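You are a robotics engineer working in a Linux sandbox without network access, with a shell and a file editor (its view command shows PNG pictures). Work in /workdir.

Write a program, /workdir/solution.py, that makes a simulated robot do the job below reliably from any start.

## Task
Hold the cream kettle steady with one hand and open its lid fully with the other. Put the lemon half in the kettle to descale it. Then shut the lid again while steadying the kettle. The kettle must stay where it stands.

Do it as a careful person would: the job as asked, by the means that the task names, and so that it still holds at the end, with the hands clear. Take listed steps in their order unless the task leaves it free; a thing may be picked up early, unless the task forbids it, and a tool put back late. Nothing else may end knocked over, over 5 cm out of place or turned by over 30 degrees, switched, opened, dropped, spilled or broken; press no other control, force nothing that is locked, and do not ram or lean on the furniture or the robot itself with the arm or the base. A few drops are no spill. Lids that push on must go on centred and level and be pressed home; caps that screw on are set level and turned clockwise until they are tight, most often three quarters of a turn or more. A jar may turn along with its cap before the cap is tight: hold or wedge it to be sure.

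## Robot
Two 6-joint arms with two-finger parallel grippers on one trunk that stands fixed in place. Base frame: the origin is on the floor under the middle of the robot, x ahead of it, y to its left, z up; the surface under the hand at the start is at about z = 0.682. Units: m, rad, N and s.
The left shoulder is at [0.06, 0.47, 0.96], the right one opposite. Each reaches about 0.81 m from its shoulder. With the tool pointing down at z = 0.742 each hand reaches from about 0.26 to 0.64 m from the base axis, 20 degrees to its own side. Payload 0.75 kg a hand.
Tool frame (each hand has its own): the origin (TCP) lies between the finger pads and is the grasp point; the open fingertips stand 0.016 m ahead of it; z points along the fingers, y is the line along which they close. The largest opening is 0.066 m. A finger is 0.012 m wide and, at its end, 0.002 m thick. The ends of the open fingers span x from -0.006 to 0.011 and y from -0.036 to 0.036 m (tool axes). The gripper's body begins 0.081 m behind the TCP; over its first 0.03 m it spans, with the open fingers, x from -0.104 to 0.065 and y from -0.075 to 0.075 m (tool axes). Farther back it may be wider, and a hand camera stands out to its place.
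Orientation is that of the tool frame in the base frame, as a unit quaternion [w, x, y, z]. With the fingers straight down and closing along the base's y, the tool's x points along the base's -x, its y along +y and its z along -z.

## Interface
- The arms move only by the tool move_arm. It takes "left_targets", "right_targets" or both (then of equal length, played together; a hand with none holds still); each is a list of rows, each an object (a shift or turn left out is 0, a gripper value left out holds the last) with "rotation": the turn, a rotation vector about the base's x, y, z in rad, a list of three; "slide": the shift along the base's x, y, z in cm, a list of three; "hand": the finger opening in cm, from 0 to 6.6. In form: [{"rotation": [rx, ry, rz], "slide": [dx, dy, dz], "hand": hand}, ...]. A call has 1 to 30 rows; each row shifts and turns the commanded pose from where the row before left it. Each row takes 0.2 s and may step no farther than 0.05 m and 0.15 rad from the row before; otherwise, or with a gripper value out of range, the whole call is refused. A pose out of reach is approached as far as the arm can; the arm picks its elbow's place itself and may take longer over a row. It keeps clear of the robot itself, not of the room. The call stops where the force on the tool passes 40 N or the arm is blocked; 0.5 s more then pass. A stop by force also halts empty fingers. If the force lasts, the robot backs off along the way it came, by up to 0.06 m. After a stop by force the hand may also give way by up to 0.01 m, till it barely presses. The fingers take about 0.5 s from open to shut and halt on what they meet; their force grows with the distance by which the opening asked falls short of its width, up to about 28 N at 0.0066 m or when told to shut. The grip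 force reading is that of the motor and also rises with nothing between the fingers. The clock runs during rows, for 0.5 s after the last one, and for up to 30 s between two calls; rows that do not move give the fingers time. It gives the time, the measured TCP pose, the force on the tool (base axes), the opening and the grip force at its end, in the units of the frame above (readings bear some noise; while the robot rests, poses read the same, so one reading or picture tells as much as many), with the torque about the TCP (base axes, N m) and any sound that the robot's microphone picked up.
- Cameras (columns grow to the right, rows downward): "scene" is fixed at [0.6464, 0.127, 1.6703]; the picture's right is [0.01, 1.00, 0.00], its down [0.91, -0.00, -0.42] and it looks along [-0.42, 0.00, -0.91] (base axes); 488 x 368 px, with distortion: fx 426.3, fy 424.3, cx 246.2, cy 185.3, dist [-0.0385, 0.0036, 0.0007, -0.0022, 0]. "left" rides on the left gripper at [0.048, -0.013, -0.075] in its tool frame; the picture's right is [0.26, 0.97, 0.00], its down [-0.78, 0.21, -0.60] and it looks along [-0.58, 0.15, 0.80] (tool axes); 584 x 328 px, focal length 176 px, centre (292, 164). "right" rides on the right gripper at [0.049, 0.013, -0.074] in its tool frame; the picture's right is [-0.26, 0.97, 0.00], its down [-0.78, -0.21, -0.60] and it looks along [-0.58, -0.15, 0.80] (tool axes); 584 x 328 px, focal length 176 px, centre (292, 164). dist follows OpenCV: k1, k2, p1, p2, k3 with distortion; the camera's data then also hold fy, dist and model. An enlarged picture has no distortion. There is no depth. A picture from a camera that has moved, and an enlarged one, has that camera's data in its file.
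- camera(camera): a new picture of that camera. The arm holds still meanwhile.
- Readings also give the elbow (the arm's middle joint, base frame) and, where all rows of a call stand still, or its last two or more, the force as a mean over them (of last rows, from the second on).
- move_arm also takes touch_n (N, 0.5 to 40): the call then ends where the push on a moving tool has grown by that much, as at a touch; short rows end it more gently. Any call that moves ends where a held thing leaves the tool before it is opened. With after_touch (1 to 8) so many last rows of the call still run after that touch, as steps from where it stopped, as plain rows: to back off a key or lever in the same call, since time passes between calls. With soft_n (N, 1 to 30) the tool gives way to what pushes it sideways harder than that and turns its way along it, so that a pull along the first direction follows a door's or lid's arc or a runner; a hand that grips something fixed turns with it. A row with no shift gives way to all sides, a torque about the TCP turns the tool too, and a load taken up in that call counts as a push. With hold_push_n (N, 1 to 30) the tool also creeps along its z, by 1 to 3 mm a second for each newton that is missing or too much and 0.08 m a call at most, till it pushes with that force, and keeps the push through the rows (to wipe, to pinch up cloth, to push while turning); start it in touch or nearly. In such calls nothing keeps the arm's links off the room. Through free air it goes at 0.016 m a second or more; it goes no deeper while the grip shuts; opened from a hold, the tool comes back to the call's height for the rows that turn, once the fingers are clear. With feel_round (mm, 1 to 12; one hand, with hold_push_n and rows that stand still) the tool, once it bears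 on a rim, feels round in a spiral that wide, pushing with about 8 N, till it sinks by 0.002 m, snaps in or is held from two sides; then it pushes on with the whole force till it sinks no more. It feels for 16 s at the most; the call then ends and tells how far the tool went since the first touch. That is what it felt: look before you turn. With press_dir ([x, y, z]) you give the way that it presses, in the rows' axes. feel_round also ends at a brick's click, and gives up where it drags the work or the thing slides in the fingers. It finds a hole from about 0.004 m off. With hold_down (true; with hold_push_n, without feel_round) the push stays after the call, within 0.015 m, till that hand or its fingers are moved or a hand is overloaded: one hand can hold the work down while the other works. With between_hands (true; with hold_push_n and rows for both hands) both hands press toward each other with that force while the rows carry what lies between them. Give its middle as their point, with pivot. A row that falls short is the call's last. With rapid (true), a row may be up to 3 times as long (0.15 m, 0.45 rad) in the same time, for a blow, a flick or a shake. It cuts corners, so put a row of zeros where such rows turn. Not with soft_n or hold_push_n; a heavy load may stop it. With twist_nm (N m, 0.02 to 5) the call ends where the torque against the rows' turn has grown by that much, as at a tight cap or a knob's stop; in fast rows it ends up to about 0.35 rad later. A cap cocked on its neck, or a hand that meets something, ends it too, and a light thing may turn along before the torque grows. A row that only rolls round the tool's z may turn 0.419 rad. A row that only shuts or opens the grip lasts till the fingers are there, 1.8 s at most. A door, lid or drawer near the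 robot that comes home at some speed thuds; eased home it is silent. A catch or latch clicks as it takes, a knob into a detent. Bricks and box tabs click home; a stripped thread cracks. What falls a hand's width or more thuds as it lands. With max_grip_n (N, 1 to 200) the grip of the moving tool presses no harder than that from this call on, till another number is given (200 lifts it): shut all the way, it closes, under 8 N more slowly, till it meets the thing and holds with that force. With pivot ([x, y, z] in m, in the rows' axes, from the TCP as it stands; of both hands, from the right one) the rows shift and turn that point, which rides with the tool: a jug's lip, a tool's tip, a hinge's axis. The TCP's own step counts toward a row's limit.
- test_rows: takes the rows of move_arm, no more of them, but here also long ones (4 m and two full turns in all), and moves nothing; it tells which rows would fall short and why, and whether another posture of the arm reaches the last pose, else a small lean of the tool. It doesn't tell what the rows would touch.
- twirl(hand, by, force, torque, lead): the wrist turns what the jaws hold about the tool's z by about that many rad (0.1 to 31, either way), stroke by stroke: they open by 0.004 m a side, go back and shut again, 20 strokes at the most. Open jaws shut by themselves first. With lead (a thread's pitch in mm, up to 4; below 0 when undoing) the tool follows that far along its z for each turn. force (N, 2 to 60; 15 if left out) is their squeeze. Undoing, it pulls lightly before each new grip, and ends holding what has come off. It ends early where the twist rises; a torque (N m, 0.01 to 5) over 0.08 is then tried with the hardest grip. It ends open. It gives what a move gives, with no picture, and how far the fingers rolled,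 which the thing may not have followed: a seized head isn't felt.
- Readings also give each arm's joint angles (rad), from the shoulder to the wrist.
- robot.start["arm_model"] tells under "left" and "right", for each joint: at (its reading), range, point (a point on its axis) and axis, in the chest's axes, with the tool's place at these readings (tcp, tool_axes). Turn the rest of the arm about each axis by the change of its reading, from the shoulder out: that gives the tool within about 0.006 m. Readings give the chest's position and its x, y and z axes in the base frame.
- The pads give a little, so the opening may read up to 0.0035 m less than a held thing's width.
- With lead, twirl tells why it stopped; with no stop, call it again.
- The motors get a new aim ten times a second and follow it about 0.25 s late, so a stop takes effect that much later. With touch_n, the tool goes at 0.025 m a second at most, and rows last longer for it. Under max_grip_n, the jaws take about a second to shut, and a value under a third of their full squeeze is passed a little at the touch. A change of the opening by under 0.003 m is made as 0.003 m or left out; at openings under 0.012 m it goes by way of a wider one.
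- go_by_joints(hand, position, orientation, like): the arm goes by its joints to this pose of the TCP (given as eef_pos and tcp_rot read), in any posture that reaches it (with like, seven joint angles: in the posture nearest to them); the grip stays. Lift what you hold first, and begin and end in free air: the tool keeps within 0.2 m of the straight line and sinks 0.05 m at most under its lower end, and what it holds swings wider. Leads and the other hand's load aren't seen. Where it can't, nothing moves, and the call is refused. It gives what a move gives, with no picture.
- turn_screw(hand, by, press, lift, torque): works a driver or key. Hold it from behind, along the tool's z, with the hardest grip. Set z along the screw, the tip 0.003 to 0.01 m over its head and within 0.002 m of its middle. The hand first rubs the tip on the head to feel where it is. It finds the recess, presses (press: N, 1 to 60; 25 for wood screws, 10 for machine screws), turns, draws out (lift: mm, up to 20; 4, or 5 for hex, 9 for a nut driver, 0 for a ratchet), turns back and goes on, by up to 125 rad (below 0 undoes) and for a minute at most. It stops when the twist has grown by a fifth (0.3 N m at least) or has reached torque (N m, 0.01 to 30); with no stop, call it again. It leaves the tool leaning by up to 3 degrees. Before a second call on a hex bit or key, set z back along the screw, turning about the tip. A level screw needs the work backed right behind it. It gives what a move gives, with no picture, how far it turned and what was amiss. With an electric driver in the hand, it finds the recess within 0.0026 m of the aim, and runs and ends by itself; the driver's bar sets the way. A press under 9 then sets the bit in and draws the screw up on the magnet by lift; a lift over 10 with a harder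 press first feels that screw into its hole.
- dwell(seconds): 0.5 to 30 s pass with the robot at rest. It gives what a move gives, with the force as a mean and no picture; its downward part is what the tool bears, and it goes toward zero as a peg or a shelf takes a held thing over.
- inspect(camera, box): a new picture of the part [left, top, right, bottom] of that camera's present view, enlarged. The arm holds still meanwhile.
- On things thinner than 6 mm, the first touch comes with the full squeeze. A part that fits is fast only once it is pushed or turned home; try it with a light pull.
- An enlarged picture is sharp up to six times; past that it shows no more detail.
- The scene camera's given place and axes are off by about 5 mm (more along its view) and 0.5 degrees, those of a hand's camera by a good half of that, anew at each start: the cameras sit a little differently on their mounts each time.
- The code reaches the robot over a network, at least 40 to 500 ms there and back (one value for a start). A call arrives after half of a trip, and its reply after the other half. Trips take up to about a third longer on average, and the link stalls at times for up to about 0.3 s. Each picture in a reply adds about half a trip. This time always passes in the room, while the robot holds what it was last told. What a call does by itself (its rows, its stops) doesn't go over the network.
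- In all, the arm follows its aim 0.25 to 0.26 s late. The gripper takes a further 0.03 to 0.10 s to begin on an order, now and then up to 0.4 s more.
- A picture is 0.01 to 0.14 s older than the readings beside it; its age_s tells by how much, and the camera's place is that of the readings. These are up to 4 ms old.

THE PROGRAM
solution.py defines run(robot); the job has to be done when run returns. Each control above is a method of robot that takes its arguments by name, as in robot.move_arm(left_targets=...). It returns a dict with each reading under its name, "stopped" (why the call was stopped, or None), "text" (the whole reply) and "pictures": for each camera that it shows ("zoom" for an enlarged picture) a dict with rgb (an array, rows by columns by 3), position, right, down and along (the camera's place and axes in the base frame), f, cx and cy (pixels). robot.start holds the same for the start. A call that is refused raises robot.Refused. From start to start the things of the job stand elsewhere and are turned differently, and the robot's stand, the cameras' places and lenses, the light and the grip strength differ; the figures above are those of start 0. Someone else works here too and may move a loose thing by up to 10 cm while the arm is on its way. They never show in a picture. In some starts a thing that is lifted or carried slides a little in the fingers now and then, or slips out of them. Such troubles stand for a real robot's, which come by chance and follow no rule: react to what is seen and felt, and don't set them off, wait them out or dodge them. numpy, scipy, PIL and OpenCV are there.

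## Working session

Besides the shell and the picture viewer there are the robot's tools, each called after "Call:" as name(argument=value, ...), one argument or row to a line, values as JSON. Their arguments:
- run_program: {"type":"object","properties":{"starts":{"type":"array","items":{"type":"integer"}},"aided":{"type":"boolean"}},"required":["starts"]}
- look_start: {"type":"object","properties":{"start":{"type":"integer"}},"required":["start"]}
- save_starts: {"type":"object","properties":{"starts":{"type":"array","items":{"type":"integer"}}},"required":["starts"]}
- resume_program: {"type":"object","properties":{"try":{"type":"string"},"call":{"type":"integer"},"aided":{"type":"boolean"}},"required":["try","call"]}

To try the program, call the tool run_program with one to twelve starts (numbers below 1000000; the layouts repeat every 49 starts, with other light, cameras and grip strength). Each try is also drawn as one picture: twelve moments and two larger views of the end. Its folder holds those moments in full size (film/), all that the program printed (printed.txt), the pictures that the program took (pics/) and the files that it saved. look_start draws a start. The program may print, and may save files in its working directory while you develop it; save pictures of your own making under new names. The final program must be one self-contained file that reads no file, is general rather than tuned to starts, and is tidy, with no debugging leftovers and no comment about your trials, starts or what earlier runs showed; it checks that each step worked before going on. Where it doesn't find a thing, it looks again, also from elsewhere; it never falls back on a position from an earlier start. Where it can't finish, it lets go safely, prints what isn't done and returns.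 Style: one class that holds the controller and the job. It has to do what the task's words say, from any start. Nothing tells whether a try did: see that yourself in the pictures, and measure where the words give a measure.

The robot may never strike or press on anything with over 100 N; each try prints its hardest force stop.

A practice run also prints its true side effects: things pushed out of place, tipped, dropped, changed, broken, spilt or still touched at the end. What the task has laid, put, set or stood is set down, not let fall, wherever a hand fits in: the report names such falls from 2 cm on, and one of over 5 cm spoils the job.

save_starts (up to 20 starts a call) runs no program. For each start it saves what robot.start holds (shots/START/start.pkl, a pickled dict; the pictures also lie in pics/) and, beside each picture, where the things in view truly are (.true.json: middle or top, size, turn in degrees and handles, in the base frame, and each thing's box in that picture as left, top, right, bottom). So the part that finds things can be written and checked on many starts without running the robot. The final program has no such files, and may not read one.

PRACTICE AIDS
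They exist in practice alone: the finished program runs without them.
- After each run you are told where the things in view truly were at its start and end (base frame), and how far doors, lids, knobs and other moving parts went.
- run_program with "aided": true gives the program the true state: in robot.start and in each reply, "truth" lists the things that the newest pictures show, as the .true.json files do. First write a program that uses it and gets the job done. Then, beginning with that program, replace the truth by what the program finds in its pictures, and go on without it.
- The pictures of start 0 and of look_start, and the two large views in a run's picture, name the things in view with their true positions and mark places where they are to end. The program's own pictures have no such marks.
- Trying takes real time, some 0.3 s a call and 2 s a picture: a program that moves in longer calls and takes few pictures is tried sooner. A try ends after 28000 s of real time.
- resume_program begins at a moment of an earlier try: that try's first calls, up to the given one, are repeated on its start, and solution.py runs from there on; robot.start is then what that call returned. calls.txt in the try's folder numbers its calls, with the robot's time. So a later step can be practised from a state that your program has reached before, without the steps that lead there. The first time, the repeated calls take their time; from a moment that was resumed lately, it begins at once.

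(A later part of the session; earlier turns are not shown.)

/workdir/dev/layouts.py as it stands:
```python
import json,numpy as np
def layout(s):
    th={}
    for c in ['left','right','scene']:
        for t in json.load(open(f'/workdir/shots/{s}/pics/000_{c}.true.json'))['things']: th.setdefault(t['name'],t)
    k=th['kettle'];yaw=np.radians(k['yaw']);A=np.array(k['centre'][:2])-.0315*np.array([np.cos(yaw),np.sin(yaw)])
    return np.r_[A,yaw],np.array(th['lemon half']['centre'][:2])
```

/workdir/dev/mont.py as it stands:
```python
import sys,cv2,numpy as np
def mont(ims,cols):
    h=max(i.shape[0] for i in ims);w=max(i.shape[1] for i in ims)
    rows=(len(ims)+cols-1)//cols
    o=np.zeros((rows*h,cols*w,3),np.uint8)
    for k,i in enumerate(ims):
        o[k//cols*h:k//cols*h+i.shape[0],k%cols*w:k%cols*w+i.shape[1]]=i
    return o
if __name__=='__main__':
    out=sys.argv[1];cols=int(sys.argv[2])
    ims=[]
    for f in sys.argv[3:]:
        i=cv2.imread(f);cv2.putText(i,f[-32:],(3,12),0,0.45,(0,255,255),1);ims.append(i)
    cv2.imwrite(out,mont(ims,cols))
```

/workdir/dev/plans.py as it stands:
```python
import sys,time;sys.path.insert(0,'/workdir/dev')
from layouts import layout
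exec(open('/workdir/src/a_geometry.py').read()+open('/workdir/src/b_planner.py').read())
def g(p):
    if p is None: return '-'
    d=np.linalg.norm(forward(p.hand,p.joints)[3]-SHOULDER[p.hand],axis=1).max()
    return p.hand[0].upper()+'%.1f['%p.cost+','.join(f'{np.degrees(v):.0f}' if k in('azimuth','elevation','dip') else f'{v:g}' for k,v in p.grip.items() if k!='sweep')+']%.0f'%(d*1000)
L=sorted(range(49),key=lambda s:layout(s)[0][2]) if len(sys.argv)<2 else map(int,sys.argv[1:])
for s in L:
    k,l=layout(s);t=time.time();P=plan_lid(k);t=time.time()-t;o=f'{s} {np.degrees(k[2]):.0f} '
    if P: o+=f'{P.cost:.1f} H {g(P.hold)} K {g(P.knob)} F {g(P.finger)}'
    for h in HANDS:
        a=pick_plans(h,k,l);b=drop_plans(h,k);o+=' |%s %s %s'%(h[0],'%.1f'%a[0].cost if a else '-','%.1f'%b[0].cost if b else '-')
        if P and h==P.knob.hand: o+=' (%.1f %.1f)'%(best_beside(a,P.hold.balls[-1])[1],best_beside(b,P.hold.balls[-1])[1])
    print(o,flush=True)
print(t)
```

```bash
cd /workdir; cat dev/lib.py; cat dev/vis.py; cat dev/fing.py
```

```text
import numpy as np, pickle, sys
from scipy.spatial.transform import Rotation as Rot
from kin import *
def unit(v): v=np.array(v,float); return v/np.linalg.norm(v)
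def frame(z,x):
    z=unit(z);x=np.array(x,float);x=unit(x-z*(x@z));return np.c_[x,np.cross(z,x),z]
def proj(pic,P):
    P=np.atleast_2d(P)-pic['position'];x=P@pic['right'];y=P@pic['down'];z=P@pic['along'];x=x/z;y=y/z
    if 'dist' in pic:
        k1,k2,p1,p2,k3=pic['dist'];r=x*x+y*y;g=1+k1*r+k2*r*r+k3*r**3
        x,y=x*g+2*p1*x*y+p2*(r+2*x*x),y*g+p1*(r+2*y*y)+2*p2*x*y
    return np.c_[pic['cx']+pic['f']*x,pic['cy']+pic.get('fy',pic['f'])*y]
def ktruth(truth):
    th={t['name']:t for t in truth};k=th['kettle']
    yaw=np.radians(k['yaw']);u=np.array([np.cos(yaw),np.sin(yaw),0])
    A=np.array(k['centre'])-0.0315*u;A[2]=k['foot_top_z'][0]
    return A,yaw
class Bot:
    def __init__(s,robot): s.r=robot;s.last=robot.start;s.log=[]
    def pose(s,h): return np.array(s.last[h+'_eef_pos']),qR(s.last[h+'_tcp_rot'])
    def keep(s,r):
        if 'left_eef_pos' in r: s.last=r
        return r
    def joints(s,h,p,R,like=None):
        kw={} if like is None else {'like':list(map(float,like))}
        return s.keep(s.r.go_by_joints(hand=h,position=list(map(float,p)),orientation=Rq(R),**kw))
    def rows(s,h,rows,**kw):
        for i in range(0,len(rows),30):
            r=s.keep(s.r.move_arm(**{h+'_targets':rows[i:i+30]},**kw))
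            if r['stopped']: print('STOPPED',r['stopped']);break
        return r
    def line(s,h,p,R,step=0.03,rstep=0.12,hand=None,**kw):
        p0,R0=s.pose(h);d=p-p0;w=Rot.from_matrix(R@R0.T).as_rotvec()
        n=int(max(1,np.ceil(np.linalg.norm(d)/step),np.ceil(np.linalg.norm(w)/rstep)))
        row={'slide':list(map(float,d*100/n)),'rotation':list(map(float,w/n))}
        if hand is not None: row['hand']=hand
        return s.rows(h,[row]*n,**kw)
    def shot(s,cam,box=None,tag=None):
        r=s.r.camera(camera=cam) if box is None else s.r.inspect(camera=cam,box=[int(b) for b in box])
        pic=r['pictures'][cam if box is None else 'zoom']
        s.log.append(dict(cam=cam,tag=tag,pic=pic,truth=r.get('truth'),state={k:v for k,v in s.last.items() if k not in('pictures','text','truth','arm_model')}))
        s.truth=r.get('truth')
        return pic
    def around(s,cam,pic,P,tag=None,m=4):
        uv=proj(pic,P);H,W=pic['rgb'].shape[:2]
        b=[max(0,uv[:,0].min()-m),max(0,uv[:,1].min()-m),min(W,uv[:,0].max()+m),min(H,uv[:,1].max()+m)]
        return s.shot(cam,b,tag)
    def save(s): pickle.dump(s.log,open('log.pkl','wb'))
    def show(s,h,t=''):
        L=s.last;print(t,h,L[h+'_eef_pos'],'F',L[h+'_ft_force'],'T',L[h+'_wrist_torque'],'gap',L[h+'_finger_gap'],L[h+'_grasp_force'],'stop',L['stopped'])
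def lidnow(b):
    b.shot('scene');th={t['name']:t for t in b.truth}
    return (th['kettle lid']['now'] if 'kettle lid' in th else None),(th['kettle']['centre'],th['kettle']['yaw'],th['kettle']['tilt']) if 'kettle' in th else None
def see(b,h,K,A,ang=0,sa=1e-5):
    import vis,cv2
    M=vis.Model(pickle.load(open('/workdir/dev/shape.pkl','rb')))
    pic=b.shot(h,tag='fit');p,R=b.pose(h);hid=vis.finger_mask(pic,p,R,b.last[h+'_finger_gap'])
    K2,A2,ang,s,x=vis.fit(M,pic,K,A,ang,p,np.array([.05,.05,.05,.012,.012,.012,sa]),hid)
    cv2.imwrite(f'fit{len(b.log):02d}.png',vis.draw(M,pic,K2,A2,ang,hid,f'{s:.2f}'))
    print('see',h,round(s,2),np.round(np.degrees(x[:3]),1),np.round(x[3:6]*1000,1))
    return K2,A2
def goto(b,h,p,R,n=3,tol=.001,**kw):
    for i in range(n):
        b.line(h,p,R,**kw)
        if np.linalg.norm(b.pose(h)[0]-p)<tol or b.last['stopped']: break
def arc(b,h,c,ax,ang,n,turn=1.0,pt=None,**kw):
    p=b.pose(h)[0] if pt is None else pt;rows=[]
    for i in range(n):
        q=c+Rot.from_rotvec(ax*ang/n).apply(p-c);rows.append({'slide':list(map(float,(q-p)*100)),'rotation':list(map(float,ax*ang/n*turn))});p=q
    return b.rows(h,rows,**kw)
import numpy as np, cv2
from scipy.spatial.transform import Rotation as Rot
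from scipy.interpolate import CubicSpline
from lib import proj,unit
from kin import Rz,Ry
def rings(prof,u=0.0,n=48):
    a=np.linspace(0,2*np.pi,n,endpoint=False)
    return np.vstack([np.c_[u+r*np.cos(a),r*np.sin(a),np.full(n,z)] for r,z in prof])
S0=dict(b0=.077,b1=.075,b2=.069,b3=.059,zf=.012,lr=.058,lz=.200,lt=.209,cut=-.047,kr=.012,kz=.224,kh=.0055,ku=-.0125,hr=.012,
 h0z=.172,h1u=.100,h1z=.174,h2u=.120,h2z=.165,h3u=.128,h3z=.14,h4u=.127,h4z=.09,h5u=.120,h5z=.06,h6u=.10,h6z=.047,h7z=.044,rr=.059,rz=.191,sp=.02,sw=.45,se=1.5)
PIV=np.array([.0615,0,.199])
class Model:
    def __init__(s,S):
        s.S=S;g=type('g',(),S)
        s.bz=[g.zf,.05,.11,g.rz];s.br=[g.b0,g.b1,g.b2,g.b3]
        zz=np.linspace(g.zf,g.rz,8);s.body=rings(zip(np.interp(zz,s.bz,s.br),zz))
        d=g.lt-g.lz
        s.lid=rings([(g.lr,.197),(g.lr,g.lz),(g.lr*.94,g.lz+d*.4),(g.lr*.75,g.lz+d*.7),(g.lr*.4,g.lz+d*.93)]);s.lid[:,0]=np.maximum(s.lid[:,0],g.cut)
        s.rim=rings([(g.rr,g.rz),(g.rr,.196)])
        a=np.linspace(-.9,.9,41);r=g.rr+g.sp*np.exp(-np.abs(a/g.sw)**g.se);s.spout=np.c_[-r*np.cos(a),r*np.sin(a),0*a+.1945]
        a=np.linspace(-np.pi/2,np.pi/2,7)
        s.cap=rings(zip(g.kr-g.kh+g.kh*np.cos(a),g.kz+g.kh*np.sin(a)),g.ku,24)
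        c=np.array([[.055,g.h0z],[g.h1u,g.h1z],[g.h2u,g.h2z],[g.h3u,g.h3z],[g.h4u,g.h4z],[g.h5u,g.h5z],[g.h6u,g.h6z],[.07,g.h7z]])
        t=np.r_[0,np.cumsum([.045,.022,.026,.05,.031,.024,.03])];sp=CubicSpline(t,c,bc_type='natural');tt=np.linspace(0,t[-1],56)
        h=sp(tt);s.h=np.c_[h[:,0],0*tt,h[:,1]];h=sp(tt,1);s.ht=np.c_[h[:,0],0*tt,h[:,1]]
    def inside(s,P,ang):
        r=np.hypot(P[...,0],P[...,1]);z=P[...,2]
        body=(r<np.interp(z,s.bz,s.br)-.001)&(z>0)&(z<.196)
        Q=(P-PIV)@Ry(ang)+PIV
        lid=(np.hypot(Q[...,0],Q[...,1])<s.S['lr']-.002)&(Q[...,2]>.196)&(Q[...,2]<.203)
        return body|lid
def hull_pts(uv,P,step):
    i=cv2.convexHull(uv.astype(np.float32),returnPoints=False)[:,0];i=np.r_[i,i[0]]
    L=np.r_[0,np.cumsum(np.linalg.norm(np.diff(uv[i],axis=0),axis=1))]
    t=np.linspace(0,L[-1],max(12,int(L[-1]/step)),endpoint=False)
    k=np.clip(np.searchsorted(L,t,side='right')-1,0,len(i)-2);w=((t-L[k])/np.maximum(L[k+1]-L[k],1e-9))[:,None]
    q=uv[i[k]]*(1-w)+uv[i[k+1]]*w;d=np.roll(q,-1,0)-np.roll(q,1,0);n=np.c_[d[:,1],-d[:,0]];n/=np.linalg.norm(n,axis=1)[:,None]
    if np.sum(n*(q-q.mean(0)))<0:n=-n
    return (i[k],i[k+1],w),n
def ev(P,ix): return P[ix[0]]*(1-ix[2])+P[ix[1]]*ix[2]

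def finger_cloud(gap):
    out=[]
    for s in(1,-1):
        out.append(np.array([[x*w,s*(gap/2+y),z] for z,w,ys in((.016,.008,(-.001,.004)),(-.045,.031,(0,.029)),(-.06,.031,(0,.029))) for x in(1,-1) for y in ys]))
    return out
def finger_mask(pic,p,R,gap):
    m=np.zeros(pic['rgb'].shape[:2],np.uint8)
    for c in finger_cloud(gap):
        uv=np.clip(proj(pic,p+c@R.T),-5000,5000);cv2.fillConvexPoly(m,cv2.convexHull(uv.astype(np.int32)),1)
    k=int(pic['f']*.035)*2+1
    return cv2.dilate(m,np.ones((k,k),np.uint8))>0
def clouds(M): return dict(body=M.body,lid=M.lid,cap=M.cap,rim=M.rim)
def outline(M,pic,R,t,ang,hidden=None,step=None,spec=False):
    cam=R.T@(pic['position']-t);Rl=Ry(ang);lidp=lambda P:(P-PIV)@Rl.T+PIV
    pr=lambda P:proj(pic,P@R.T+t)
    step=step or max(3,pic['f']*.005/np.linalg.norm(cam-[0,0,.19]))
    H,W=pic['rgb'].shape[:2];dark=np.zeros((H,W),np.uint8);items=[]
    for name,P in clouds(M).items():
        Q=lidp(P) if name in('lid','cap') else P
        ok=np.where((Q@R.T+t-pic['position'])@pic['along']>.015)[0]
        if len(ok)<10: continue
        uv=pr(Q[ok]);ix,n=hull_pts(uv,P,step*(.6 if name=='cap' else 1));ix=(ok[ix[0]],ok[ix[1]],ix[2]);X=ev(P,ix)
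        if name in('lid','cap'): cv2.fillConvexPoly(dark,cv2.convexHull(np.round(uv-.5).astype(np.int32)),1)
        keep={'body':X[:,2]<.175,'lid':X[:,0]>M.S['cut']+.002,'cap':X[:,0]<1,'rim':(X[:,0]>-.025)&((X[:,2]<M.S['rz']+.001)|(ang>.3))}[name]
        items.append((name,tuple(i[keep] for i in ix),X[keep],n[keep]))
    side=np.cross(M.ht,M.h-cam);side/=np.linalg.norm(side,axis=1)[:,None];ok=(M.h@R.T+t-pic['position'])@pic['along']>.03
    c=pr(M.h);k=np.where(ok)[0]
    for sg in(1,-1):
        X=M.h+sg*M.S['hr']*side;n=pr(X)-c;rad=np.linalg.norm(n,axis=1);tg=pr(X+M.ht*.001)-pr(X);m=np.c_[tg[:,1],-tg[:,0]];m*=np.sign((m*n).sum(1))[:,None];m/=np.linalg.norm(m,axis=1)[:,None]+1e-12
        items.append(('handle',(k,sg*side[k]),X[k],m[k]))
    q=pr(M.spout);tg=np.gradient(q,axis=0);m=np.c_[tg[:,1],-tg[:,0]];m/=np.linalg.norm(m,axis=1)[:,None];m*=np.sign(((pr(M.spout*[1.05,1.05,1])-q)*m).sum(1))[:,None]
    ks=np.where((M.spout@R.T+t-pic['position'])@pic['along']>.03)[0];items.append(('spout',(ks,),M.spout[ks],m[ks]))
    vis=~occl(M,M.h,cam,ang)
    for i in k:
        if vis[i] and abs(c[i]).max()<3000: cv2.circle(dark,(int(c[i,0]*16-8),int(c[i,1]*16-8)),int(rad[i]*16),1,-1,shift=4)
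    out=[]
    for name,ix,X,n in items:
        if not len(X): continue
        onlid=name in('lid','cap');Q=lidp(X) if onlid else X;uv=pr(Q)
        o=(uv+n*2.5).astype(int);keep=(o[:,0]>3)&(o[:,0]<W-4)&(o[:,1]>3)&(o[:,1]<H-4);o[~keep]=0
        if name!='body' and name!='cap': keep&=dark[o[:,1],o[:,0]]==0
        if hidden is not None: keep&=~hidden[o[:,1],o[:,0]]
        keep&=~occl(M,Q,cam,ang)
        kind=np.full(len(X),{'body':1,'lid':0,'handle':0,'rim':3,'cap':0,'spout':3}[name])
        if name=='cap': kind[dark[o[:,1],o[:,0]]>0]=3
        if name=='body': kind[X[:,2]<M.S['zf']+.001]=2
        out.append((name,tuple(i[keep] for i in ix),X[keep],n[keep],kind[keep],np.full(keep.sum(),onlid)))
    if spec: return out
    return [np.concatenate([o[k] for o in out]) for k in(2,3,4,5)]
def occl(M,P,cam,ang):
    d=cam-P;d/=np.linalg.norm(d,axis=1)[:,None]
    s=np.r_[np.arange(.002,.03,.004),np.arange(.03,.22,.008)]
    far=np.linalg.norm(cam-P,axis=1)[:,None]>s
    return (M.inside(P[:,None]+d[:,None]*s[:,None],ang)&far).any(1)
def gradients(pic,blur=1.0):
    im=np.log(cv2.GaussianBlur(pic['rgb'].astype(np.float32),(0,0),blur)+12)
    ch=np.dstack([im.mean(2),1.5*((im[...,0]+im[...,1])/2-im[...,2])])
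    return np.dstack([cv2.Sobel(ch,cv2.CV_32F,1,0,scale=1/8),cv2.Sobel(ch,cv2.CV_32F,0,1,scale=1/8)])
def response(G,uv,n,kind,m0=.03):
    g=cv2.remap(G,(uv[...,0]-.5).astype(np.float32),(uv[...,1]-.5).astype(np.float32),cv2.INTER_LINEAR,borderValue=0)
    nx,ny=n[:,0,None],n[:,1,None];k=kind[:,None]
    a=g[...,0]*nx+g[...,2]*ny;b=g[...,1]*nx+g[...,3]*ny;cross=np.abs(g[...,0]*ny-g[...,2]*nx)
    e=np.where(k==0,np.maximum(a,-.3*a),np.where(k==1,np.maximum(-a,.7*a)+np.maximum(-b,0),np.where(k==2,np.maximum(-a,0),np.abs(a))))
    e=np.maximum(e-1.5*cross,0)
    return e/(e+m0),e
def place(x,X,onlid,R,t,ang,c0):
    Q=np.where(onlid[:,None],(X-PIV)@Ry(ang+x[6]).T+PIV,X)
    return (Q@R.T+t-c0)@Rot.from_rotvec(x[:3]).as_matrix().T+c0+x[3:6]
def pose_of(x,R,t,ang,c0):
    D=Rot.from_rotvec(x[:3]).as_matrix();return D@R,D@(t-c0)+c0+x[3:6],ang+x[6]
def jac(pic,x,X,onlid,n,R,t,ang,c0):
    uv=proj(pic,place(x,X,onlid,R,t,ang,c0))
    return uv,np.stack([((proj(pic,place(x+1e-5*e,X,onlid,R,t,ang,c0))-uv)*n).sum(1)/1e-5 for e in np.eye(7)],1)
def match(G,uv,n,kind,sig):
    s=np.arange(-np.ceil(2.5*sig)-1,np.ceil(2.5*sig)+1.1,.5)
    r,e=response(G,uv[:,None]+n[:,None]*s[:,None],n,kind)
    peak=np.zeros_like(r,bool);peak[:,1:-1]=(e[:,1:-1]>=e[:,:-2])&(e[:,1:-1]>e[:,2:])
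    w=r*r*peak*np.exp(-s*s/2/sig**2);j=np.clip(w.argmax(1),1,len(s)-2);i=np.arange(len(j))
    den=e[i,j-1]-2*e[i,j]+e[i,j+1];sub=np.where(den<-1e-9,.25*(e[i,j-1]-e[i,j+1])/np.minimum(den,-1e-9),0)
    return s[j]+np.clip(sub,-.3,.3),w[i,j]
def refine(M,pic,G,x,R,t,ang,c0,prior,hidden,sched):
    x=x.copy()
    for k,sig in enumerate(sched):
        X,n,kind,onlid=outline(M,pic,*pose_of(x,R,t,ang,c0),hidden)
        if len(X)<15: return x,0,0
        for _ in range(2):
            uv,J=jac(pic,x,X,onlid,n,R,t,ang,c0);d,w=match(G,uv,n,kind,sig);ww=w/(sig*1.5)**2
            Hs=J.T@(J*ww[:,None])+np.diag(1/prior**2)
            x+=np.linalg.solve(Hs,J.T@(ww*d)-x/prior**2)
    return x,w.mean(),len(w)
def fit(M,pic,R,t,ang,c0,prior,hidden=None,reach=.035,top=5):
    G=gradients(pic);X,n,kind,onlid=outline(M,pic,R,t,ang,None);x0=np.zeros(7)
    if len(X)<15: return R,t,ang,0,x0
    uv=proj(pic,place(x0,X,onlid,R,t,ang,c0));mid=place(x0,X,onlid,R,t,ang,c0).mean(0);depth=(mid-pic['position'])@pic['along']
    px=pic['f']/depth;span=reach*px;st=max(2,span/14);Gb=gradients(pic,st*.7)*(st*.7)**.5
    if hidden is not None: Gb[hidden]=0
    a=np.arange(-span,span+.1,st);D=np.stack(np.meshgrid(a,a),-1).reshape(-1,2);m=uv.mean(0);c=[]
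    for roll in(-1,0,1):
      for sc in(-1,0,1):
        q=m+(uv-m)@Rz(roll*min(.08,prior[:3].max()))[:2,:2].T*(1+sc*.012/depth)
        S=(response(Gb,q[:,None]+D,n,kind)[0]**2).mean(0)*np.exp(-(D**2).sum(1)/span**2*.15)
        for j in np.argsort(-S)[:12]: c.append((S[j],q+D[j]))
    c.sort(key=lambda e:-e[0]);picks=[]
    for s,q in c:
        if all(np.abs(q-p).mean()>1.2*st for p in picks): picks.append(q)
        if len(picks)==top: break
    best=None;_,J=jac(pic,x0,X,onlid,n,R,t,ang,c0)
    for q in picks:
        x=np.linalg.solve(J.T@J/25+np.diag(1/prior**2),J.T@((q-uv)*n).sum(1)/25)
        x,s,N=refine(M,pic,G,x,R,t,ang,c0,prior,hidden,(st*1.5,st,2,1.5,1.2))
        v=s*np.exp(-.004*np.sum((x/prior)**2))
        if best is None or v>best[0]: best=(v,x,s)
    return (*pose_of(best[1],R,t,ang,c0),best[2],best[1])
def draw(M,pic,R,t,ang,hidden=None,txt=''):
    im=(255*(pic['rgb'][:,:,::-1]/255.)**.7).astype(np.uint8).copy()
    X,n,kind,onlid=outline(M,pic,R,t,ang,hidden);uv=proj(pic,place(np.zeros(7),X,onlid,R,t,ang,t))
    for u,k in zip(uv,kind): cv2.circle(im,(int(u[0]*16-8),int(u[1]*16-8)),10,[(0,0,255),(255,0,0),(0,200,0),(0,255,255)][k],-1,shift=4)
    cv2.putText(im,txt,(3,im.shape[0]-6),0,.45,(0,255,255));return im
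import pickle,sys
sys.path.insert(0,'dev')
from lib import *
import vis,cv2
from mont import mont
np.set_printoptions(precision=4,suppress=True,linewidth=200)
C0=np.array([.0485,.0125,-.0748]);RT=np.array([-.2568,.9665,0]);DN=np.array([-.7752,-.206,-.5972]);AL=np.cross(RT,DN)
cam=dict(position=C0,right=RT,down=DN,along=AL,f=175.9,cx=292,cy=164)
def ray(u): return RT*(u[0]-292)/175.9+DN*(u[1]-164)/175.9+AL
def onplane(u,n,d): r=ray(u);return C0+r*(d-n@C0)/(n@r)
data=[]
for s in range(49):
    st=pickle.load(open(f'shots/{s}/start.pkl','rb'))
    for h in('left','right'):
        im=st['pictures'][h]['rgb'];data.append(im[:,::-1].copy() if h=='left' else im)
G=[vis.gradients(dict(rgb=i),.8) for i in data]
# segments: (u0,u1,finger sign,outer?)
seg=[[(228,143.5),(140,185),-1,1],[(238.5,158),(222,250),-1,0],[(358,111),(460,106),1,1],[(355,143),(402,232),1,0],[(351,116),(352,134),1,0]]
def model(seg):
    P=[];N=[];I=[]
    for k,(a,b,s,o) in enumerate(seg):
        n=np.array([0,s,.42*o]);d=.033+o*(.002+.42*.015);A,B=onplane(a,n,d),onplane(b,n,d);t=np.linspace(0,1,14 if k<4 else 5)
        uv=np.array(a)+t[:,None]*(np.array(b)-a);P+=[onplane(u,n,d) for u in uv];m=unit([b[1]-a[1],a[0]-b[0]]);ins=np.array([200,200] if s<0 else [420,160]);m*=np.sign(m@(np.array(a)-ins));N+=[m]*len(t);I+=[(k,x) for x in t]
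    return np.array(P),np.array(N),np.array(I)
for it in range(4):
    P,N,I=model(seg);kind=np.zeros(len(P),int);res=[];X=[];Sc=[]
    f=lambda x:proj(cam,(P-C0-x[:3])@Rot.from_rotvec(x[3:]).as_matrix()+C0)
    J=np.stack([((f(1e-5*e)-f(0*e))*N).sum(1)/1e-5 for e in np.eye(6)],1);pr=np.array([.003]*3+[.005]*3)
    for g in G:
        c=np.array(np.meshgrid(*[np.linspace(-.007,.007,11)]*3)).reshape(3,-1).T;S=vis.response(g,proj(cam,(P[:,None]-c).reshape(-1,3)).reshape(len(P),-1,2),N,kind)[0].mean(0)
        x=np.r_[c[S.argmax()],0,0,0]
        for sig in(3,2,1.5,1,1):
            d,w=vis.match(g,f(x),N,kind,sig);x+=np.linalg.solve(J.T@(J*w[:,None])+np.diag(1/pr**2),J.T@(w*d)-x/pr**2)
        X.append(x);res.append(np.where(w>.3,d+((f(x)-f(0*x))*N).sum(1),np.nan));Sc.append(w.mean())
    X=np.array(X);m=np.nanmean(res,0);print(it,X.mean(0),X.std(0),np.percentile(Sc,[0,10,50]))
    for k in range(len(seg)):
        j=I[:,0]==k;c=np.polyfit(I[j,1],m[j],1);n=N[j][0];seg[k][0]=tuple(np.array(seg[k][0])+n*c[1]);seg[k][1]=tuple(np.array(seg[k][1])+n*(c[0]+c[1]))
P,N,I=model(seg)
for k in range(len(seg)): print(P[I[:,0]==k][[0,-1]].ravel())
pickle.dump((seg,X),open('dev/fing.pkl','wb'))
ims=[]
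for i in np.r_[np.argsort(Sc)[[0,1]],np.argsort(Sc)[[-1,-2]]]:
    im=cv2.resize((255*(data[i][80:260,180:440,::-1]/255.)**.6).astype(np.uint8),None,fx=3,fy=3,interpolation=cv2.INTER_CUBIC);x=X[i]
    F=lambda Q:(proj(cam,(Q-C0-x[:3])@Rot.from_rotvec(x[3:]).as_matrix()+C0)-[180,80])*3
    for u in F(P): cv2.circle(im,(int(u[0]),int(u[1])),2,(0,0,255),-1)
    for u in F(np.array([[a,s*.033,z] for s in(1,-1) for a in(-.006,0,.006) for z in(.016,.011)])): cv2.circle(im,(int(u[0]),int(u[1])),2,(0,255,0),-1)
    ims.append(im)
cv2.imwrite('dev/m1.png',mont(ims,2))
```

```bash
cd /workdir; cat solution.py; cat dev/kin.py; python -c "
import pickle;d=pickle.load(open('dev/shape.pkl','rb'));print(d)"
```

```text
import sys; sys.path.insert(0,'/workdir/dev')
from lib import *
def run(robot):
    b=Bot(robot);b.shot('scene');A,yaw=ktruth(b.truth);K=Rz(yaw);h='right'
    b.rows('left',[{'slide':list(map(float,K@[-.12,0,.12]))}]*12);print(lidnow(b))
    A,yaw=ktruth(b.truth);K=Rz(yaw)
    z=K@unit([1,-.3,-.3]);R=frame(z,np.cross([0,0,1],z));s=-np.sign(R[2,1]);tip=np.array([0,s*.034,.015])
    S=np.array([.02,0,.29]);an=np.radians(lidnow(b)[0])
    goto(b,h,A+K@(S+[-.05,0,0])-R@tip,R);K1,A1=see(b,h,K,A,an,.02);R=K1@K.T@R
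    goto(b,h,A1+K1@(S+[0,0,0])-R@tip,R);K1,A1=see(b,h,K1,A1,an,.02)
    def tp():
        p,R2=b.pose(h);return K.T@(p+R2@tip-A1-K1@S)+S
    for zz in (.31,.305,.30,.295,.288,.278,.265):
        goto(b,h,A1+K1@S+K@[0,0,zz-S[2]]-R@tip,R,n=3)
        for i in range(4):
            d=K@[.003,-tp()[1],zz-tp()[2]]*100;b.rows(h,[{'slide':list(map(float,d))}])
        o=[];k0=lidnow(b)[1][0];l0=b.pose('left')[0]
        for i in range(14):
            b.rows(h,[{'slide':list(map(float,K@[.25,0,0]))}]);m=np.linalg.norm(b.pose('left')[0]-l0);o.append((np.round(tp()*1000,1).tolist()[::2],round(-(K.T@b.last[h+'_ft_force'])[0]),round(m*1000,1)))
            if m>.0008 or tp()[0]>.058: break
        print(zz,' '.join(f'{a[0]},{a[1]}:{f}:{m}' for a,f,m in o[-4:]));b.shot(h);b.rows(h,[{'slide':list(map(float,K@[-1,0,0]))}]*3)
    print(lidnow(b));b.save()
import numpy as np
from scipy.spatial.transform import Rotation as Rot
SH={'left':np.array([0.06,0.47,0.96]),'right':np.array([0.06,-0.47,0.96])}
SG={'left':-1,'right':1}
def Rz(a): c,s=np.cos(a),np.sin(a); return np.array([[c,-s,0],[s,c,0],[0,0,1.]])
def Ry(a): c,s=np.cos(a),np.sin(a); return np.array([[c,0,s],[0,1,0],[-s,0,c]])
LO=np.array([-3.05433,-1.81514,0,0.03491,-3.05433,-1.8326,-3.05433]);HI=np.array([3.05433,1.22173,0,3.10669,3.05433,2.19911,3.05433])
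def fk(h,q):
    s=SG[h];R=Rz(s*q[0])@Ry(q[1]);e=SH[h]+R@[0.06,0,0.3]
    R=R@Ry(q[3]);w=e+R@[0,0,0.3]
    R=R@Rz(s*q[4])@Ry(q[5])@Rz(s*q[6])
    return w+R@[0,0,0.2],R,e,w
def ik(h,p,R):
    s=SG[h];w=p-0.2*R[:,2]-SH[h];r=np.hypot(w[0],w[1]);d=np.hypot(r,w[2]);L=np.hypot(.06,.3);o=np.arctan2(.06,.3)
    c=(d*d-L*L-.09)/(2*L*.3)
    if abs(c)>1: return []
    b=np.arccos(c);a=np.arctan2(r,w[2])-np.arctan2(.3*np.sin(b),L+.3*np.cos(b))
    q1=np.arctan2(w[1],w[0]);q2=a-o;q4=b+o
    M=(Rz(q1)@Ry(q2+q4)).T@R
    out=[]
    for sg in(1,-1):
        q6=sg*np.arccos(np.clip(M[2,2],-1,1))
        q5=np.arctan2(sg*M[1,2],sg*M[0,2]);q7=np.arctan2(sg*M[2,1],-sg*M[2,0])
        q=np.array([s*q1,q2,0,q4,s*q5,q6,s*q7])
        if (q>=LO-1e-9).all() and (q<=HI+1e-9).all(): out.append(q)
    return out
def qR(q): return Rot.from_quat([q[1],q[2],q[3],q[0]]).as_matrix()
def Rq(R): x=Rot.from_matrix(R).as_quat(); return [float(x[3]),float(x[0]),float(x[1]),float(x[2])]
if __name__=='__main__':
    import pickle
    for s in range(0,49,8):
        st=pickle.load(open(f'shots/{s}/start.pkl','rb'))
        for h in SH:
            q=np.array(st['arm_model'][h]['at']);p,R,e,w=fk(h,q)
            print(s,h,np.round(p-st[h+'_eef_pos'],4),np.round(np.degrees(Rot.from_matrix(R@qR(st[h+'_tcp_rot']).T).as_rotvec()),2),np.round(ik(h,p,R)[0]-q,4))
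def JJ(h,q):
    q=np.array(q,float);p,R,_,_=fk(h,q);o=[]
    for j in(0,1,3,4,5,6):
        d=np.zeros(7);d[j]=1e-6;p2,R2,_,_=fk(h,q+d);o.append(np.r_[Rot.from_matrix(R2@R.T).as_rotvec(),p2-p]/1e-6)
    return np.array(o).T
{'b0': np.float64(0.07754143622429976), 'b1': np.float64(0.07692657348360107), 'b2': np.float64(0.06644529004390576), 'b3': np.float64(0.059775012600684005), 'zf': np.float64(0.013380436074285228), 'lr': np.float64(0.05841823948404279), 'lz': 0.199, 'lt': np.float64(0.20414845905017248), 'cut': -0.047, 'kr': np.float64(0.01182383242052679), 'kz': np.float64(0.22352149211789044), 'kh': 0.004, 'ku': np.float64(-0.012918454343877462), 'hr': np.float64(0.010758776155178087), 'h0z': np.float64(0.1758064120392007), 'h1u': np.float64(0.10480973105610442), 'h1z': np.float64(0.17808618369750678), 'h2u': np.float64(0.11817825766242558), 'h2z': np.float64(0.16467563373680447), 'h3u': np.float64(0.12198732764394987), 'h3z': np.float64(0.1412312417357245), 'h4u': np.float64(0.12507190741320443), 'h4z': np.float64(0.08964561837095429), 'h5u': np.float64(0.1211442335046973), 'h5z': np.float64(0.05753437794226852), 'h6u': np.float64(0.10147256582961826), 'h6z': np.float64(0.04406234569649081), 'h7z': np.float64(0.03942076413844231), 'rr': np.float64(0.05760939817018099), 'rz': 0.1915, 'sp': np.float64(0.020897366836505962), 'sw': np.float64(0.30274975552656624), 'se': np.float64(1.9001917248532603)}
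```

View /workdir/start0/pics/000_scene.png

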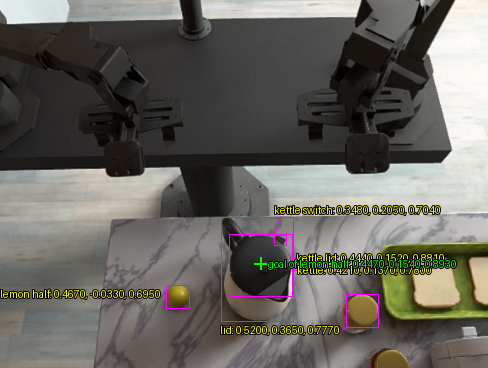

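```bash
cd /workdir; python -c "
import sys;sys.path.insert(0,'dev')
from layouts import *
for s in sorted(range(49),key=lambda s:layout(s)[0][2]):
    k,l=layout(s);print(s,np.round(k[:2],3),int(np.degrees(k[2])),np.round(l,3),end=' ; ')
"; echo; python dev/plans.py
```

```text
21 [0.503 0.156] -163 [ 0.515 -0.043] ; 18 [0.506 0.139] -155 [ 0.359 -0.145] ; 22 [0.435 0.163] -154 [ 0.518 -0.035] ; 0 [0.447 0.154] -147 [ 0.467 -0.033] ; 15 [0.431 0.122] -124 [ 0.443 -0.097] ; 37 [0.511 0.169] -97 [ 0.408 -0.131] ; 40 [0.429 0.102] -97 [ 0.519 -0.125] ; 19 [ 0.481 -0.042] -95 [ 0.368 -0.248] ; 29 [0.478 0.069] -93 [ 0.326 -0.073] ; 34 [0.486 0.218] -90 [ 0.329 -0.149] ; 6 [0.469 0.22 ] -89 [ 0.428 -0.087] ; 26 [0.405 0.148] -88 [ 0.379 -0.057] ; 9 [0.548 0.159] -77 [ 0.445 -0.123] ; 42 [0.456 0.161] -76 [ 0.372 -0.137] ; 31 [0.435 0.125] -67 [ 0.389 -0.102] ; 4 [0.415 0.185] -53 [ 0.419 -0.055] ; 27 [0.464 0.186] -48 [ 0.438 -0.142] ; 28 [0.406 0.069] -44 [ 0.472 -0.25 ] ; 47 [0.449 0.132] -39 [ 0.46  -0.076] ; 17 [0.434 0.114] -29 [ 0.454 -0.133] ; 2 [0.544 0.095] -18 [ 0.385 -0.252] ; 25 [0.48  0.138] -13 [ 0.308 -0.088] ; 44 [0.392 0.133] -10 [ 0.432 -0.034] ; 20 [0.442 0.145] -5 [ 0.502 -0.17 ] ; 14 [0.363 0.051] -4 [ 0.469 -0.186] ; 35 [0.545 0.111] -4 [ 0.401 -0.022] ; 33 [ 0.454 -0.003] -2 [ 0.304 -0.171] ; 11 [0.417 0.098] 1 [ 0.485 -0.162] ; 1 [0.441 0.081] 3 [ 0.399 -0.261] ; 39 [0.393 0.136] 5 [0.372 0.005] ; 13 [0.433 0.053] 7 [ 0.533 -0.138] ; 32 [0.44  0.109] 14 [ 0.29  -0.032] ; 3 [0.507 0.096] 16 [ 0.299 -0.18 ] ; 8 [0.35  0.113] 22 [ 0.437 -0.062] ; 45 [0.432 0.053] 22 [ 0.384 -0.177] ; 46 [0.351 0.029] 25 [ 0.531 -0.148] ; 23 [0.352 0.134] 75 [ 0.463 -0.109] ; 16 [0.524 0.071] 80 [ 0.326 -0.051] ; 5 [0.473 0.011] 84 [ 0.551 -0.177] ; 30 [0.354 0.086] 97 [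 0.341 -0.104] ; 10 [0.375 0.117] 98 [ 0.47  -0.086] ; 43 [0.496 0.078] 98 [ 0.436 -0.136] ; 38 [0.478 0.107] 101 [ 0.56  -0.095] ; 41 [0.477 0.017] 106 [ 0.456 -0.174] ; 48 [0.46  0.148] 139 [ 0.43  -0.104] ; 36 [0.451 0.149] 152 [ 0.5   -0.066] ; 7 [0.403 0.117] 173 [ 0.343 -0.124] ; 24 [0.401 0.085] 173 [ 0.424 -0.142] ; 12 [0.538 0.017] 178 [ 0.533 -0.156] ; 
21 -163 0.5 H R0.4[13,30,12,1]498 K L0.1[0,55,0,-1]500 F - |l - 1.9 (inf 1.9) |r 2.2 -
18 -155 0.4 H R0.3[19,15,24,1]488 K L0.1[0,38,0,1]517 F - |l - 1.2 (inf 1.2) |r 0.0 -
22 -154 0.2 H R0.1[16,60,24,1]477 K L0.1[0,65,0,-1]505 F - |l - 1.0 (inf 1.0) |r 2.7 -
0 -147 0.2 H R0.1[19,45,24,1]459 K L0.1[240,55,1,1]454 F - |l - 1.0 (inf 1.0) |r 1.0 -
15 -124 0.2 H R0.1[16,45,24,1]465 K L0.1[216,30,1,-1]495 F - |l - 0.8 (inf 0.8) |r 0.2 -
37 -97 1.2 H R0.7[16,345,12,1]506 K L0.5[264,22,1,1]492 F - |l - 0.6 (inf 0.6) |r 0.1 -
40 -97 0.7 H R0.1[19,0,24,1]434 K L0.6[264,22,1,-1]520 F - |l - 0.5 (inf 0.5) |r 0.6 -
19 -95 6.9 H R0.1[22,0,24,1]421 K L0.3[204,38,0,1]517 F L3.5[200,50,24,-1]546 |l - 1.4 (inf 1.4) |r 0.1 -
29 -93 3.4 H R0.1[13,0,24,1]471 K L0.1[192,55,0,1]503 F L0.3[185,50,16,-1]520 |l 1.3 0.7 (1.9 0.7) |r 0.0 -
34 -90 2.0 H R1.4[16,330,12,1]526 K L0.5[252,22,1,1]470 F - |l - 0.5 (inf 0.5) |r 0.0 -
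6 -89 1.7 H R1.4[19,330,12,1]521 K L0.3[252,30,1,1]500 F - |l - 0.5 (inf 0.5) |r 0.2 -
26 -88 0.7 H R0.1[22,345,24,1]451 K L0.5[264,22,1,-1]515 F - |l 2.0 0.5 (inf 0.5) |r 0.1 -
9 -77 6.3 H R3.1[16,300,12,-1]540 K L0.1[192,55,0,1]496 F L0.2[185,50,16,-1]513 |l - 0.6 (inf 0.6) |r 0.1 -
42 -76 3.3 H R0.3[13,330,24,1]510 K L0.0[192,78,0,1]502 F L0.0[180,50,0,-1]487 |l - 0.5 (inf 0.5) |r 0.0 -
31 -67 3.2 H R0.2[16,315,24,1]478 K L0.0[192,78,0,1]503 F L0.0[180,55,0,-1]501 |l - 0.5 (inf 0.5) |r 0.1 -
4 -53 4.7 H R1.3[16,285,12,-1]518 K L0.0[192,78,0,1]454 F L0.4[170,55,0,-1]454 |l 2.9 0.6 (inf 0.6) |r 0.3 -
27 -48 10.1 H R6.7[7,285,12,1]562 K L0.0[192,78,0,1]487 F L0.3[170,55,0,-1]488 |l - 0.6 (inf 0.6) |r 0.1 -
28 -44 3.6 H R0.1[16,300,24,1]482 K L0.0[180,65,0,1]461 F L0.5[190,55,8,1]490 |l - 0.6 (inf 0.6) |r 0.0 2.0
47 -39 5.8 H R2.0[7,285,12,1]533 K L0.0[180,78,0,1]506 F L0.8[190,55,0,1]504 |l - 0.7 (inf 0.7) |r 0.5 4.8
17 -29 5.6 H R2.4[19,270,12,1]536 K L0.0[168,78,0,1]508 F L0.2[185,55,0,1]507 |l - 0.5 (inf 0.5) |r 0.1 2.7
2 -18  |l - 0.8 |r 0.1 5.9
25 -13  |l 1.6 0.5 |r 0.0 5.2
44 -10 12.1 H R9.0[10,270,24,-1]575 K L0.0[156,65,0,1]412 F L0.0[180,50,0,1]457 |l - 0.5 (inf 0.9) |r 0.6 2.3
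20 -5 25.4 H L2.5[10,90,12,1]528 K R3.5[264,22,0,1]548 F R16.4[220,38,24,-1]579 |l - 0.5 |r 0.2 3.9 (0.2 3.9)
14 -4 2.5 H R1.7[19,270,24,1]533 K L0.8[96,22,1,-1]526 F - |l - 0.5 (inf 0.5) |r 0.1 1.0
35 -4  |l 1.1 0.8 |r 0.5 7.1
33 -2 12.2 H R7.9[10,270,24,-1]570 K L0.1[156,46,0,1]497 F L1.2[165,55,24,1]526 |l - 1.0 (inf 1.0) |r 0.1 1.0
11 1 10.3 H L1.1[7,75,24,-1]529 K R0.4[264,30,0,-1]519 F R5.8[210,46,16,-1]561 |l - 0.5 |r 0.2 1.7 (0.2 1.7)
1 3 10.8 H L2.1[10,90,12,1]517 K R0.6[264,30,0,-1]526 F R5.1[205,46,24,-1]547 |l - 0.5 |r 0.0 1.7 (0.0 1.7)
39 5 13.0 H L0.4[7,75,24,-1]479 K R1.3[264,30,0,1]540 F R8.3[210,42,16,-1]570 |l 2.2 0.5 |r 0.5 2.5 (0.5 2.5)
13 7 7.4 H L1.8[7,75,24,-1]539 K R0.2[204,38,0,1]502 F R2.4[200,50,24,-1]530 |l - 0.6 |r 0.7 1.0 (0.7 1.0)
32 15 11.3 H L0.4[7,75,24,-1]494 K R1.5[204,38,0,1]543 F R6.5[200,46,24,-1]563 |l 0.4 0.5 |r 0.1 2.2 (0.1 2.2)
3 16 20.7 H L2.4[10,90,12,1]524 K R3.8[240,30,0,1]562 F R11.5[200,42,24,-1]578 |l - 0.8 |r 0.1 3.3 (0.1 3.3)
8 22 5.9 H L0.1[10,45,36,1]495 K R0.3[192,38,0,1]520 F R2.6[195,50,24,-1]540 |l - 0.5 |r 0.4 1.2 (0.4 1.2)
45 22 5.4 H L0.4[7,75,24,-1]480 K R0.1[192,46,0,1]517 F R1.9[190,50,24,-1]530 |l - 0.9 |r 0.0 1.1 (0.0 1.1)
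46 25 3.2 H L0.1[10,45,36,1]507 K R0.0[204,65,0,1]509 F R0.1[180,50,16,-1]508 |l - 0.9 |r 0.6 0.5 (0.6 0.5)
23 75 8.0 H L0.1[13,330,36,1]493 K R0.5[192,38,0,1]526 F R4.5[185,50,24,1]556 |l - 1.0 |r 0.2 1.5 (0.2 1.5)
16 80 15.6 H L0.1[10,30,48,1]471 K R2.8[132,30,0,1]543 F R9.8[170,42,24,1]578 |l 0.7 2.6 |r 0.1 3.0 (0.1 3.0)
5 84 4.6 H L0.1[10,15,48,1]463 K R0.1[168,46,0,1]512 F R1.4[170,55,24,1]537 |l - - |r 0.6 1.0 (0.6 1.0)
30 97 4.3 H L0.1[13,330,36,1]379 K R0.1[168,46,0,1]507 F R1.2[170,55,24,1]533 |l 3.5 - |r 0.0 1.0 (0.0 1.0)
10 98 7.1 H L0.1[13,330,36,1]391 K R0.4[168,38,0,1]525 F R3.6[165,50,24,1]550 |l - 2.0 |r 0.5 1.4 (0.5 1.4)
43 98 12.6 H L0.1[13,345,36,1]455 K R1.7[108,30,0,1]544 F R7.7[155,46,24,1]568 |l - - |r 0.1 2.8 (0.1 2.8)
38 101 15.9 H L0.1[13,330,36,1]476 K R2.8[108,30,0,1]555 F R10.0[155,42,24,1]572 |l - - |r 2.2 3.0 (2.2 3.0)
41 106 6.4 H L0.1[13,330,36,1]462 K R0.2[144,46,0,1]518 F R3.2[155,46,16,1]540 |l - - |r 0.1 1.0 (0.1 1.0)
48 139  |l - - |r 0.1 5.0
36 152 4.7 H R4.2[7,75,12,1]554 K L0.3[336,78,0.2,-1]515 F - |l - - (inf inf) |r 1.0 6.2
7 173 0.5 H R0.5[19,90,24,1]472 K L0.0[0,78,0.4,-1]512 F - |l - 2.0 (inf 2.0) |r 0.0 6.2
24 173 0.3 H R0.2[19,90,24,1]443 K L0.0[0,65,0,-1]486 F - |l - 2.0 (inf 2.0) |r 0.1 3.8
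12 178 0.6 H R0.1[19,75,24,1]445 K L0.5[288,30,1,1]527 F - |l - - (inf inf) |r 0.5 -
0.7800655364990234
```

```bash
cd /workdir; cat shots/0/pics/000_scene.true.json | head -c 2500; echo; cat runs/013_start30/printed.txt | tail -40 | cut -c1-220; ls runs/013_start30/pics | head -80 | tr '\n' ' '
```

```text
{"time_s": 0.0, "things": [{"name": "kettle", "centre": [0.421, 0.137, 0.78], "size": [0.219, 0.156, 0.196], "yaw": -147.0, "tilt": 0, "foot_top_z": [0.682, 0.878], "handles": [[0.342, 0.086, 0.795]], "box": [221, 217, 293, 321]}, {"name": "kettle lid", "centre": [0.444, 0.152, 0.881], "handles": [[0.458, 0.161, 0.904]], "moves": "turns", "axis": [0.54, -0.84, 0.0], "pivot": [0.395, 0.121, 0.881], "now": -0.0, "shut_open": [0.0, 82.0], "box": [229, 234, 292, 296]}, {"name": "lemon half", "centre": [0.467, -0.033, 0.695], "size": [0.053, 0.053, 0.026], "yaw": 85.0, "tilt": 0, "foot_top_z": [0.682, 0.708], "box": [166, 285, 189, 308]}, {"name": "lid", "centre": [0.52, 0.365, 0.777], "size": [0.063, 0.062, 0.012], "yaw": -81.0, "tilt": 0, "foot_top_z": [0.771, 0.783], "box": [346, 294, 378, 327]}, {"name": "kettle switch", "centre": [0.348, 0.205, 0.704], "handles": [[0.343, 0.207, 0.708]], "moves": "turns", "axis": [-0.46, -0.89, 0.0], "pivot": [0.383, 0.187, 0.704], "now": -0.0, "shut_open": [0.0, 14.0], "box": [274, 235, 286, 245]}]}
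see left 0.51 [-0.7 -0.1  2.5] [ 3.6 11.6  2.9]
see left 0.57 [-0.1 -0.5  0.1] [-0.9  0.8 -1.3]
held left [0.3474, 0.2103, 0.8481] F [-5.6, 1.6, 1.9] T [0.07, -0.32, 0.03] gap 0.0232 27.9 stop None
(-0.0, ([0.35, 0.117, 0.78], 97.0, 0))
pressed left [0.3476, 0.2104, 0.8479] F [-5.3, 6.1, 14.1] T [-0.13, -0.4, -0.29] gap 0.0231 28.0 stop None
(-0.0, ([0.35, 0.117, 0.78], 97.0, 0))
see right 0.5 [-1.3  2.5  1.8] [-1.8  2.3 -1.7]
see right 0.48 [-0.9 -0.2 -0.4] [ 1.1 -0.2  1.2]
at knob right [0.351, 0.0747, 0.9043] F [3.9, 3.8, 6.5] T [0.02, 0.5, 0.29] gap 0.066 0.1 stop None
held right [0.353, 0.0745, 0.9065] F [2.1, 4.7, 3.2] T [0.15, 0.15, -0.24] gap 0.0211 28.4 stop None
0 [-0.  -0.1 -0.1] [0. 0. 0.] [ 1. -2.  0.] [ 1.  2. 13.] 0.0211 (0.0, ([0.35, 0.117, 0.78], 97.0, 0)) []
1 [ 0.1 -0.3 -0.1] [ 0.1 -0.1 -0.1] [-6.  5. -6.] [ 2.  1. 14.] 0.0211 (0.2, ([0.35, 0.117, 0.78], 97.0, 0)) []
2 [ 0.1 -0.4  0.2] [ 0.2 -0.1 -0.1] [-11.   6.  -7.] [ 1.  2. 13.] 0.021 (0.3, ([0.35, 0.117, 0.78], 97.0, 0)) []
3 [ 4.1 -1.9  7. ] [ 0.9 -0.4 -0.2] [-6.  3. -6.] [ 3.  2. 13.] 0.021 (6.0, ([0.351, 0.117, 0.78], 97.0, 0)) []
(4.7, ([0.351, 0.117, 0.78], 97.0, 0))
(2.9, ([0.351, 0.117, 0.78], 97.0, 0))
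see right 0.58 [-0.1  2.4 -1.2] [-6.9 10.5  6.6]
see right 0.49 [ 0.4 -0.7  2.8] [ 0.8 -4.4  2.1]
above [-65, -1, 206] [-4.  4.  4.] (2.9, ([0.351, 0.117, 0.78], 97.0, 0)) []
down [-64, -2, 202] [ 1. -1.  6.] (2.9, ([0.351, 0.117, 0.78], 97.0, 0)) []
down [-64, -3, 198] [ 2. -2.  6.] (2.9, ([0.351, 0.117, 0.78], 97.0, 0)) []
down [-64, -3, 193] [ 2. -3.  5.] (2.9, ([0.351, 0.117, 0.78], 97.0, 0)) []
in [-62, -2, 192] [-14.  10.   6.] (2.9, ([0.351, 0.117, 0.78], 97.0, 0)) []
in [-59, -6, 194] [-24.  14.  10.] (2.9, ([0.352, 0.118, 0.781], 98.0, 1)) []
in [-55, -10, 197] [-29.  15.  13.] (2.9, ([0.354, 0.12, 0.782], 99.0, 2)) []
in [-52, -16, 201] [-32.  14.  14.] (2.9, ([0.356, 0.122, 0.783], 100.0, 4)) []
in [-47, -20, 204] [-30.  11.  16.] (2.9, ([0.357, 0.125, 0.784], 102.0, 6)) []
in [-31, -11, 200] [-20.   8.  11.] (2.9, ([0.355, 0.124, 0.783], 103.0, 5)) []
up [-22, -1, 199] [-14.  11.   3.] (6.0, ([0.355, 0.123, 0.783], 102.0, 4)) []
15 [-21, 0, 202] [-4.  3. -5.] (9.0, ([0.355, 0.123, 0.783], 102.0, 4)) []
15 [-14, -3, 217] [-8.  3. -5.] (19.2, ([0.355, 0.124, 0.783], 103.0, 4)) []
15 [4, -1, 243] [-8.  5. -4.] (42.2, ([0.355, 0.123, 0.783], 103.0, 4)) []
15 [22, -1, 272] [-16.  13.  -1.] (64.0, ([0.355, 0.123, 0.783], 103.0, 4)) []
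8 [32, -2, 277] [-17.  14.  -1.] (71.7, ([0.355, 0.123, 0.783], 103.0, 4)) []
5 [40, -1, 279] [-17.  15.  -1.] (82.0, ([0.355, 0.123, 0.783], 103.0, 4)) []
5 [46, -2, 280] [-18.  15.  -2.] (81.9, ([0.355, 0.123, 0.783], 103.0, 4)) []
5 [49, -8, 280] [-25.  16.  -2.] (82.0, ([0.355, 0.123, 0.783], 103.0, 4)) []
back [-1, -1, 263] [ 16. -14.  -2.] (82.0, ([0.355, 0.123, 0.783], 103.0, 4)) []
000_left.json 000_left.png 000_right.json 000_right.png 000_scene.json 000_scene.png 007_left.json 007_left.png 011_left.json 011_left.png 017_scene.json 017_scene.png 019_scene.json 019_scene.png 021_right.json 021_right.png 023_right.json 023_right.png 030_scene.json 030_scene.png 032_scene.json 032_scene.png 034_scene.json 034_scene.png 036_scene.json 036_scene.png 038_scene.json 038_scene.png 041_scene.json 041_scene.png 043_right.json 043_right.png 047_right.json 047_right.png 052_scene.json 052_scene.png 053_right.json 053_right.png 055_scene.json 055_scene.png 057_scene.json 057_scene.png 059_scene.json 059_scene.png 060_right.json 060_right.png 062_scene.json 062_scene.png 064_scene.json 064_scene.png 066_scene.json 066_scene.png 068_scene.json 068_scene.png 070_scene.json 070_scene.png 072_scene.json 072_scene.png 073_right.json 073_right.png 074_left.json 074_left.png 076_scene.json 076_scene.png 078_scene.json 078_scene.png 080_scene.json 080_scene.png 082_scene.json 082_scene.png 084_scene.json 084_scene.png 086_scene.json 086_scene.png 088_scene.json 088_scene.png 090_scene.json 090_scene.png 092_scene.json 092_scene.png 
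```

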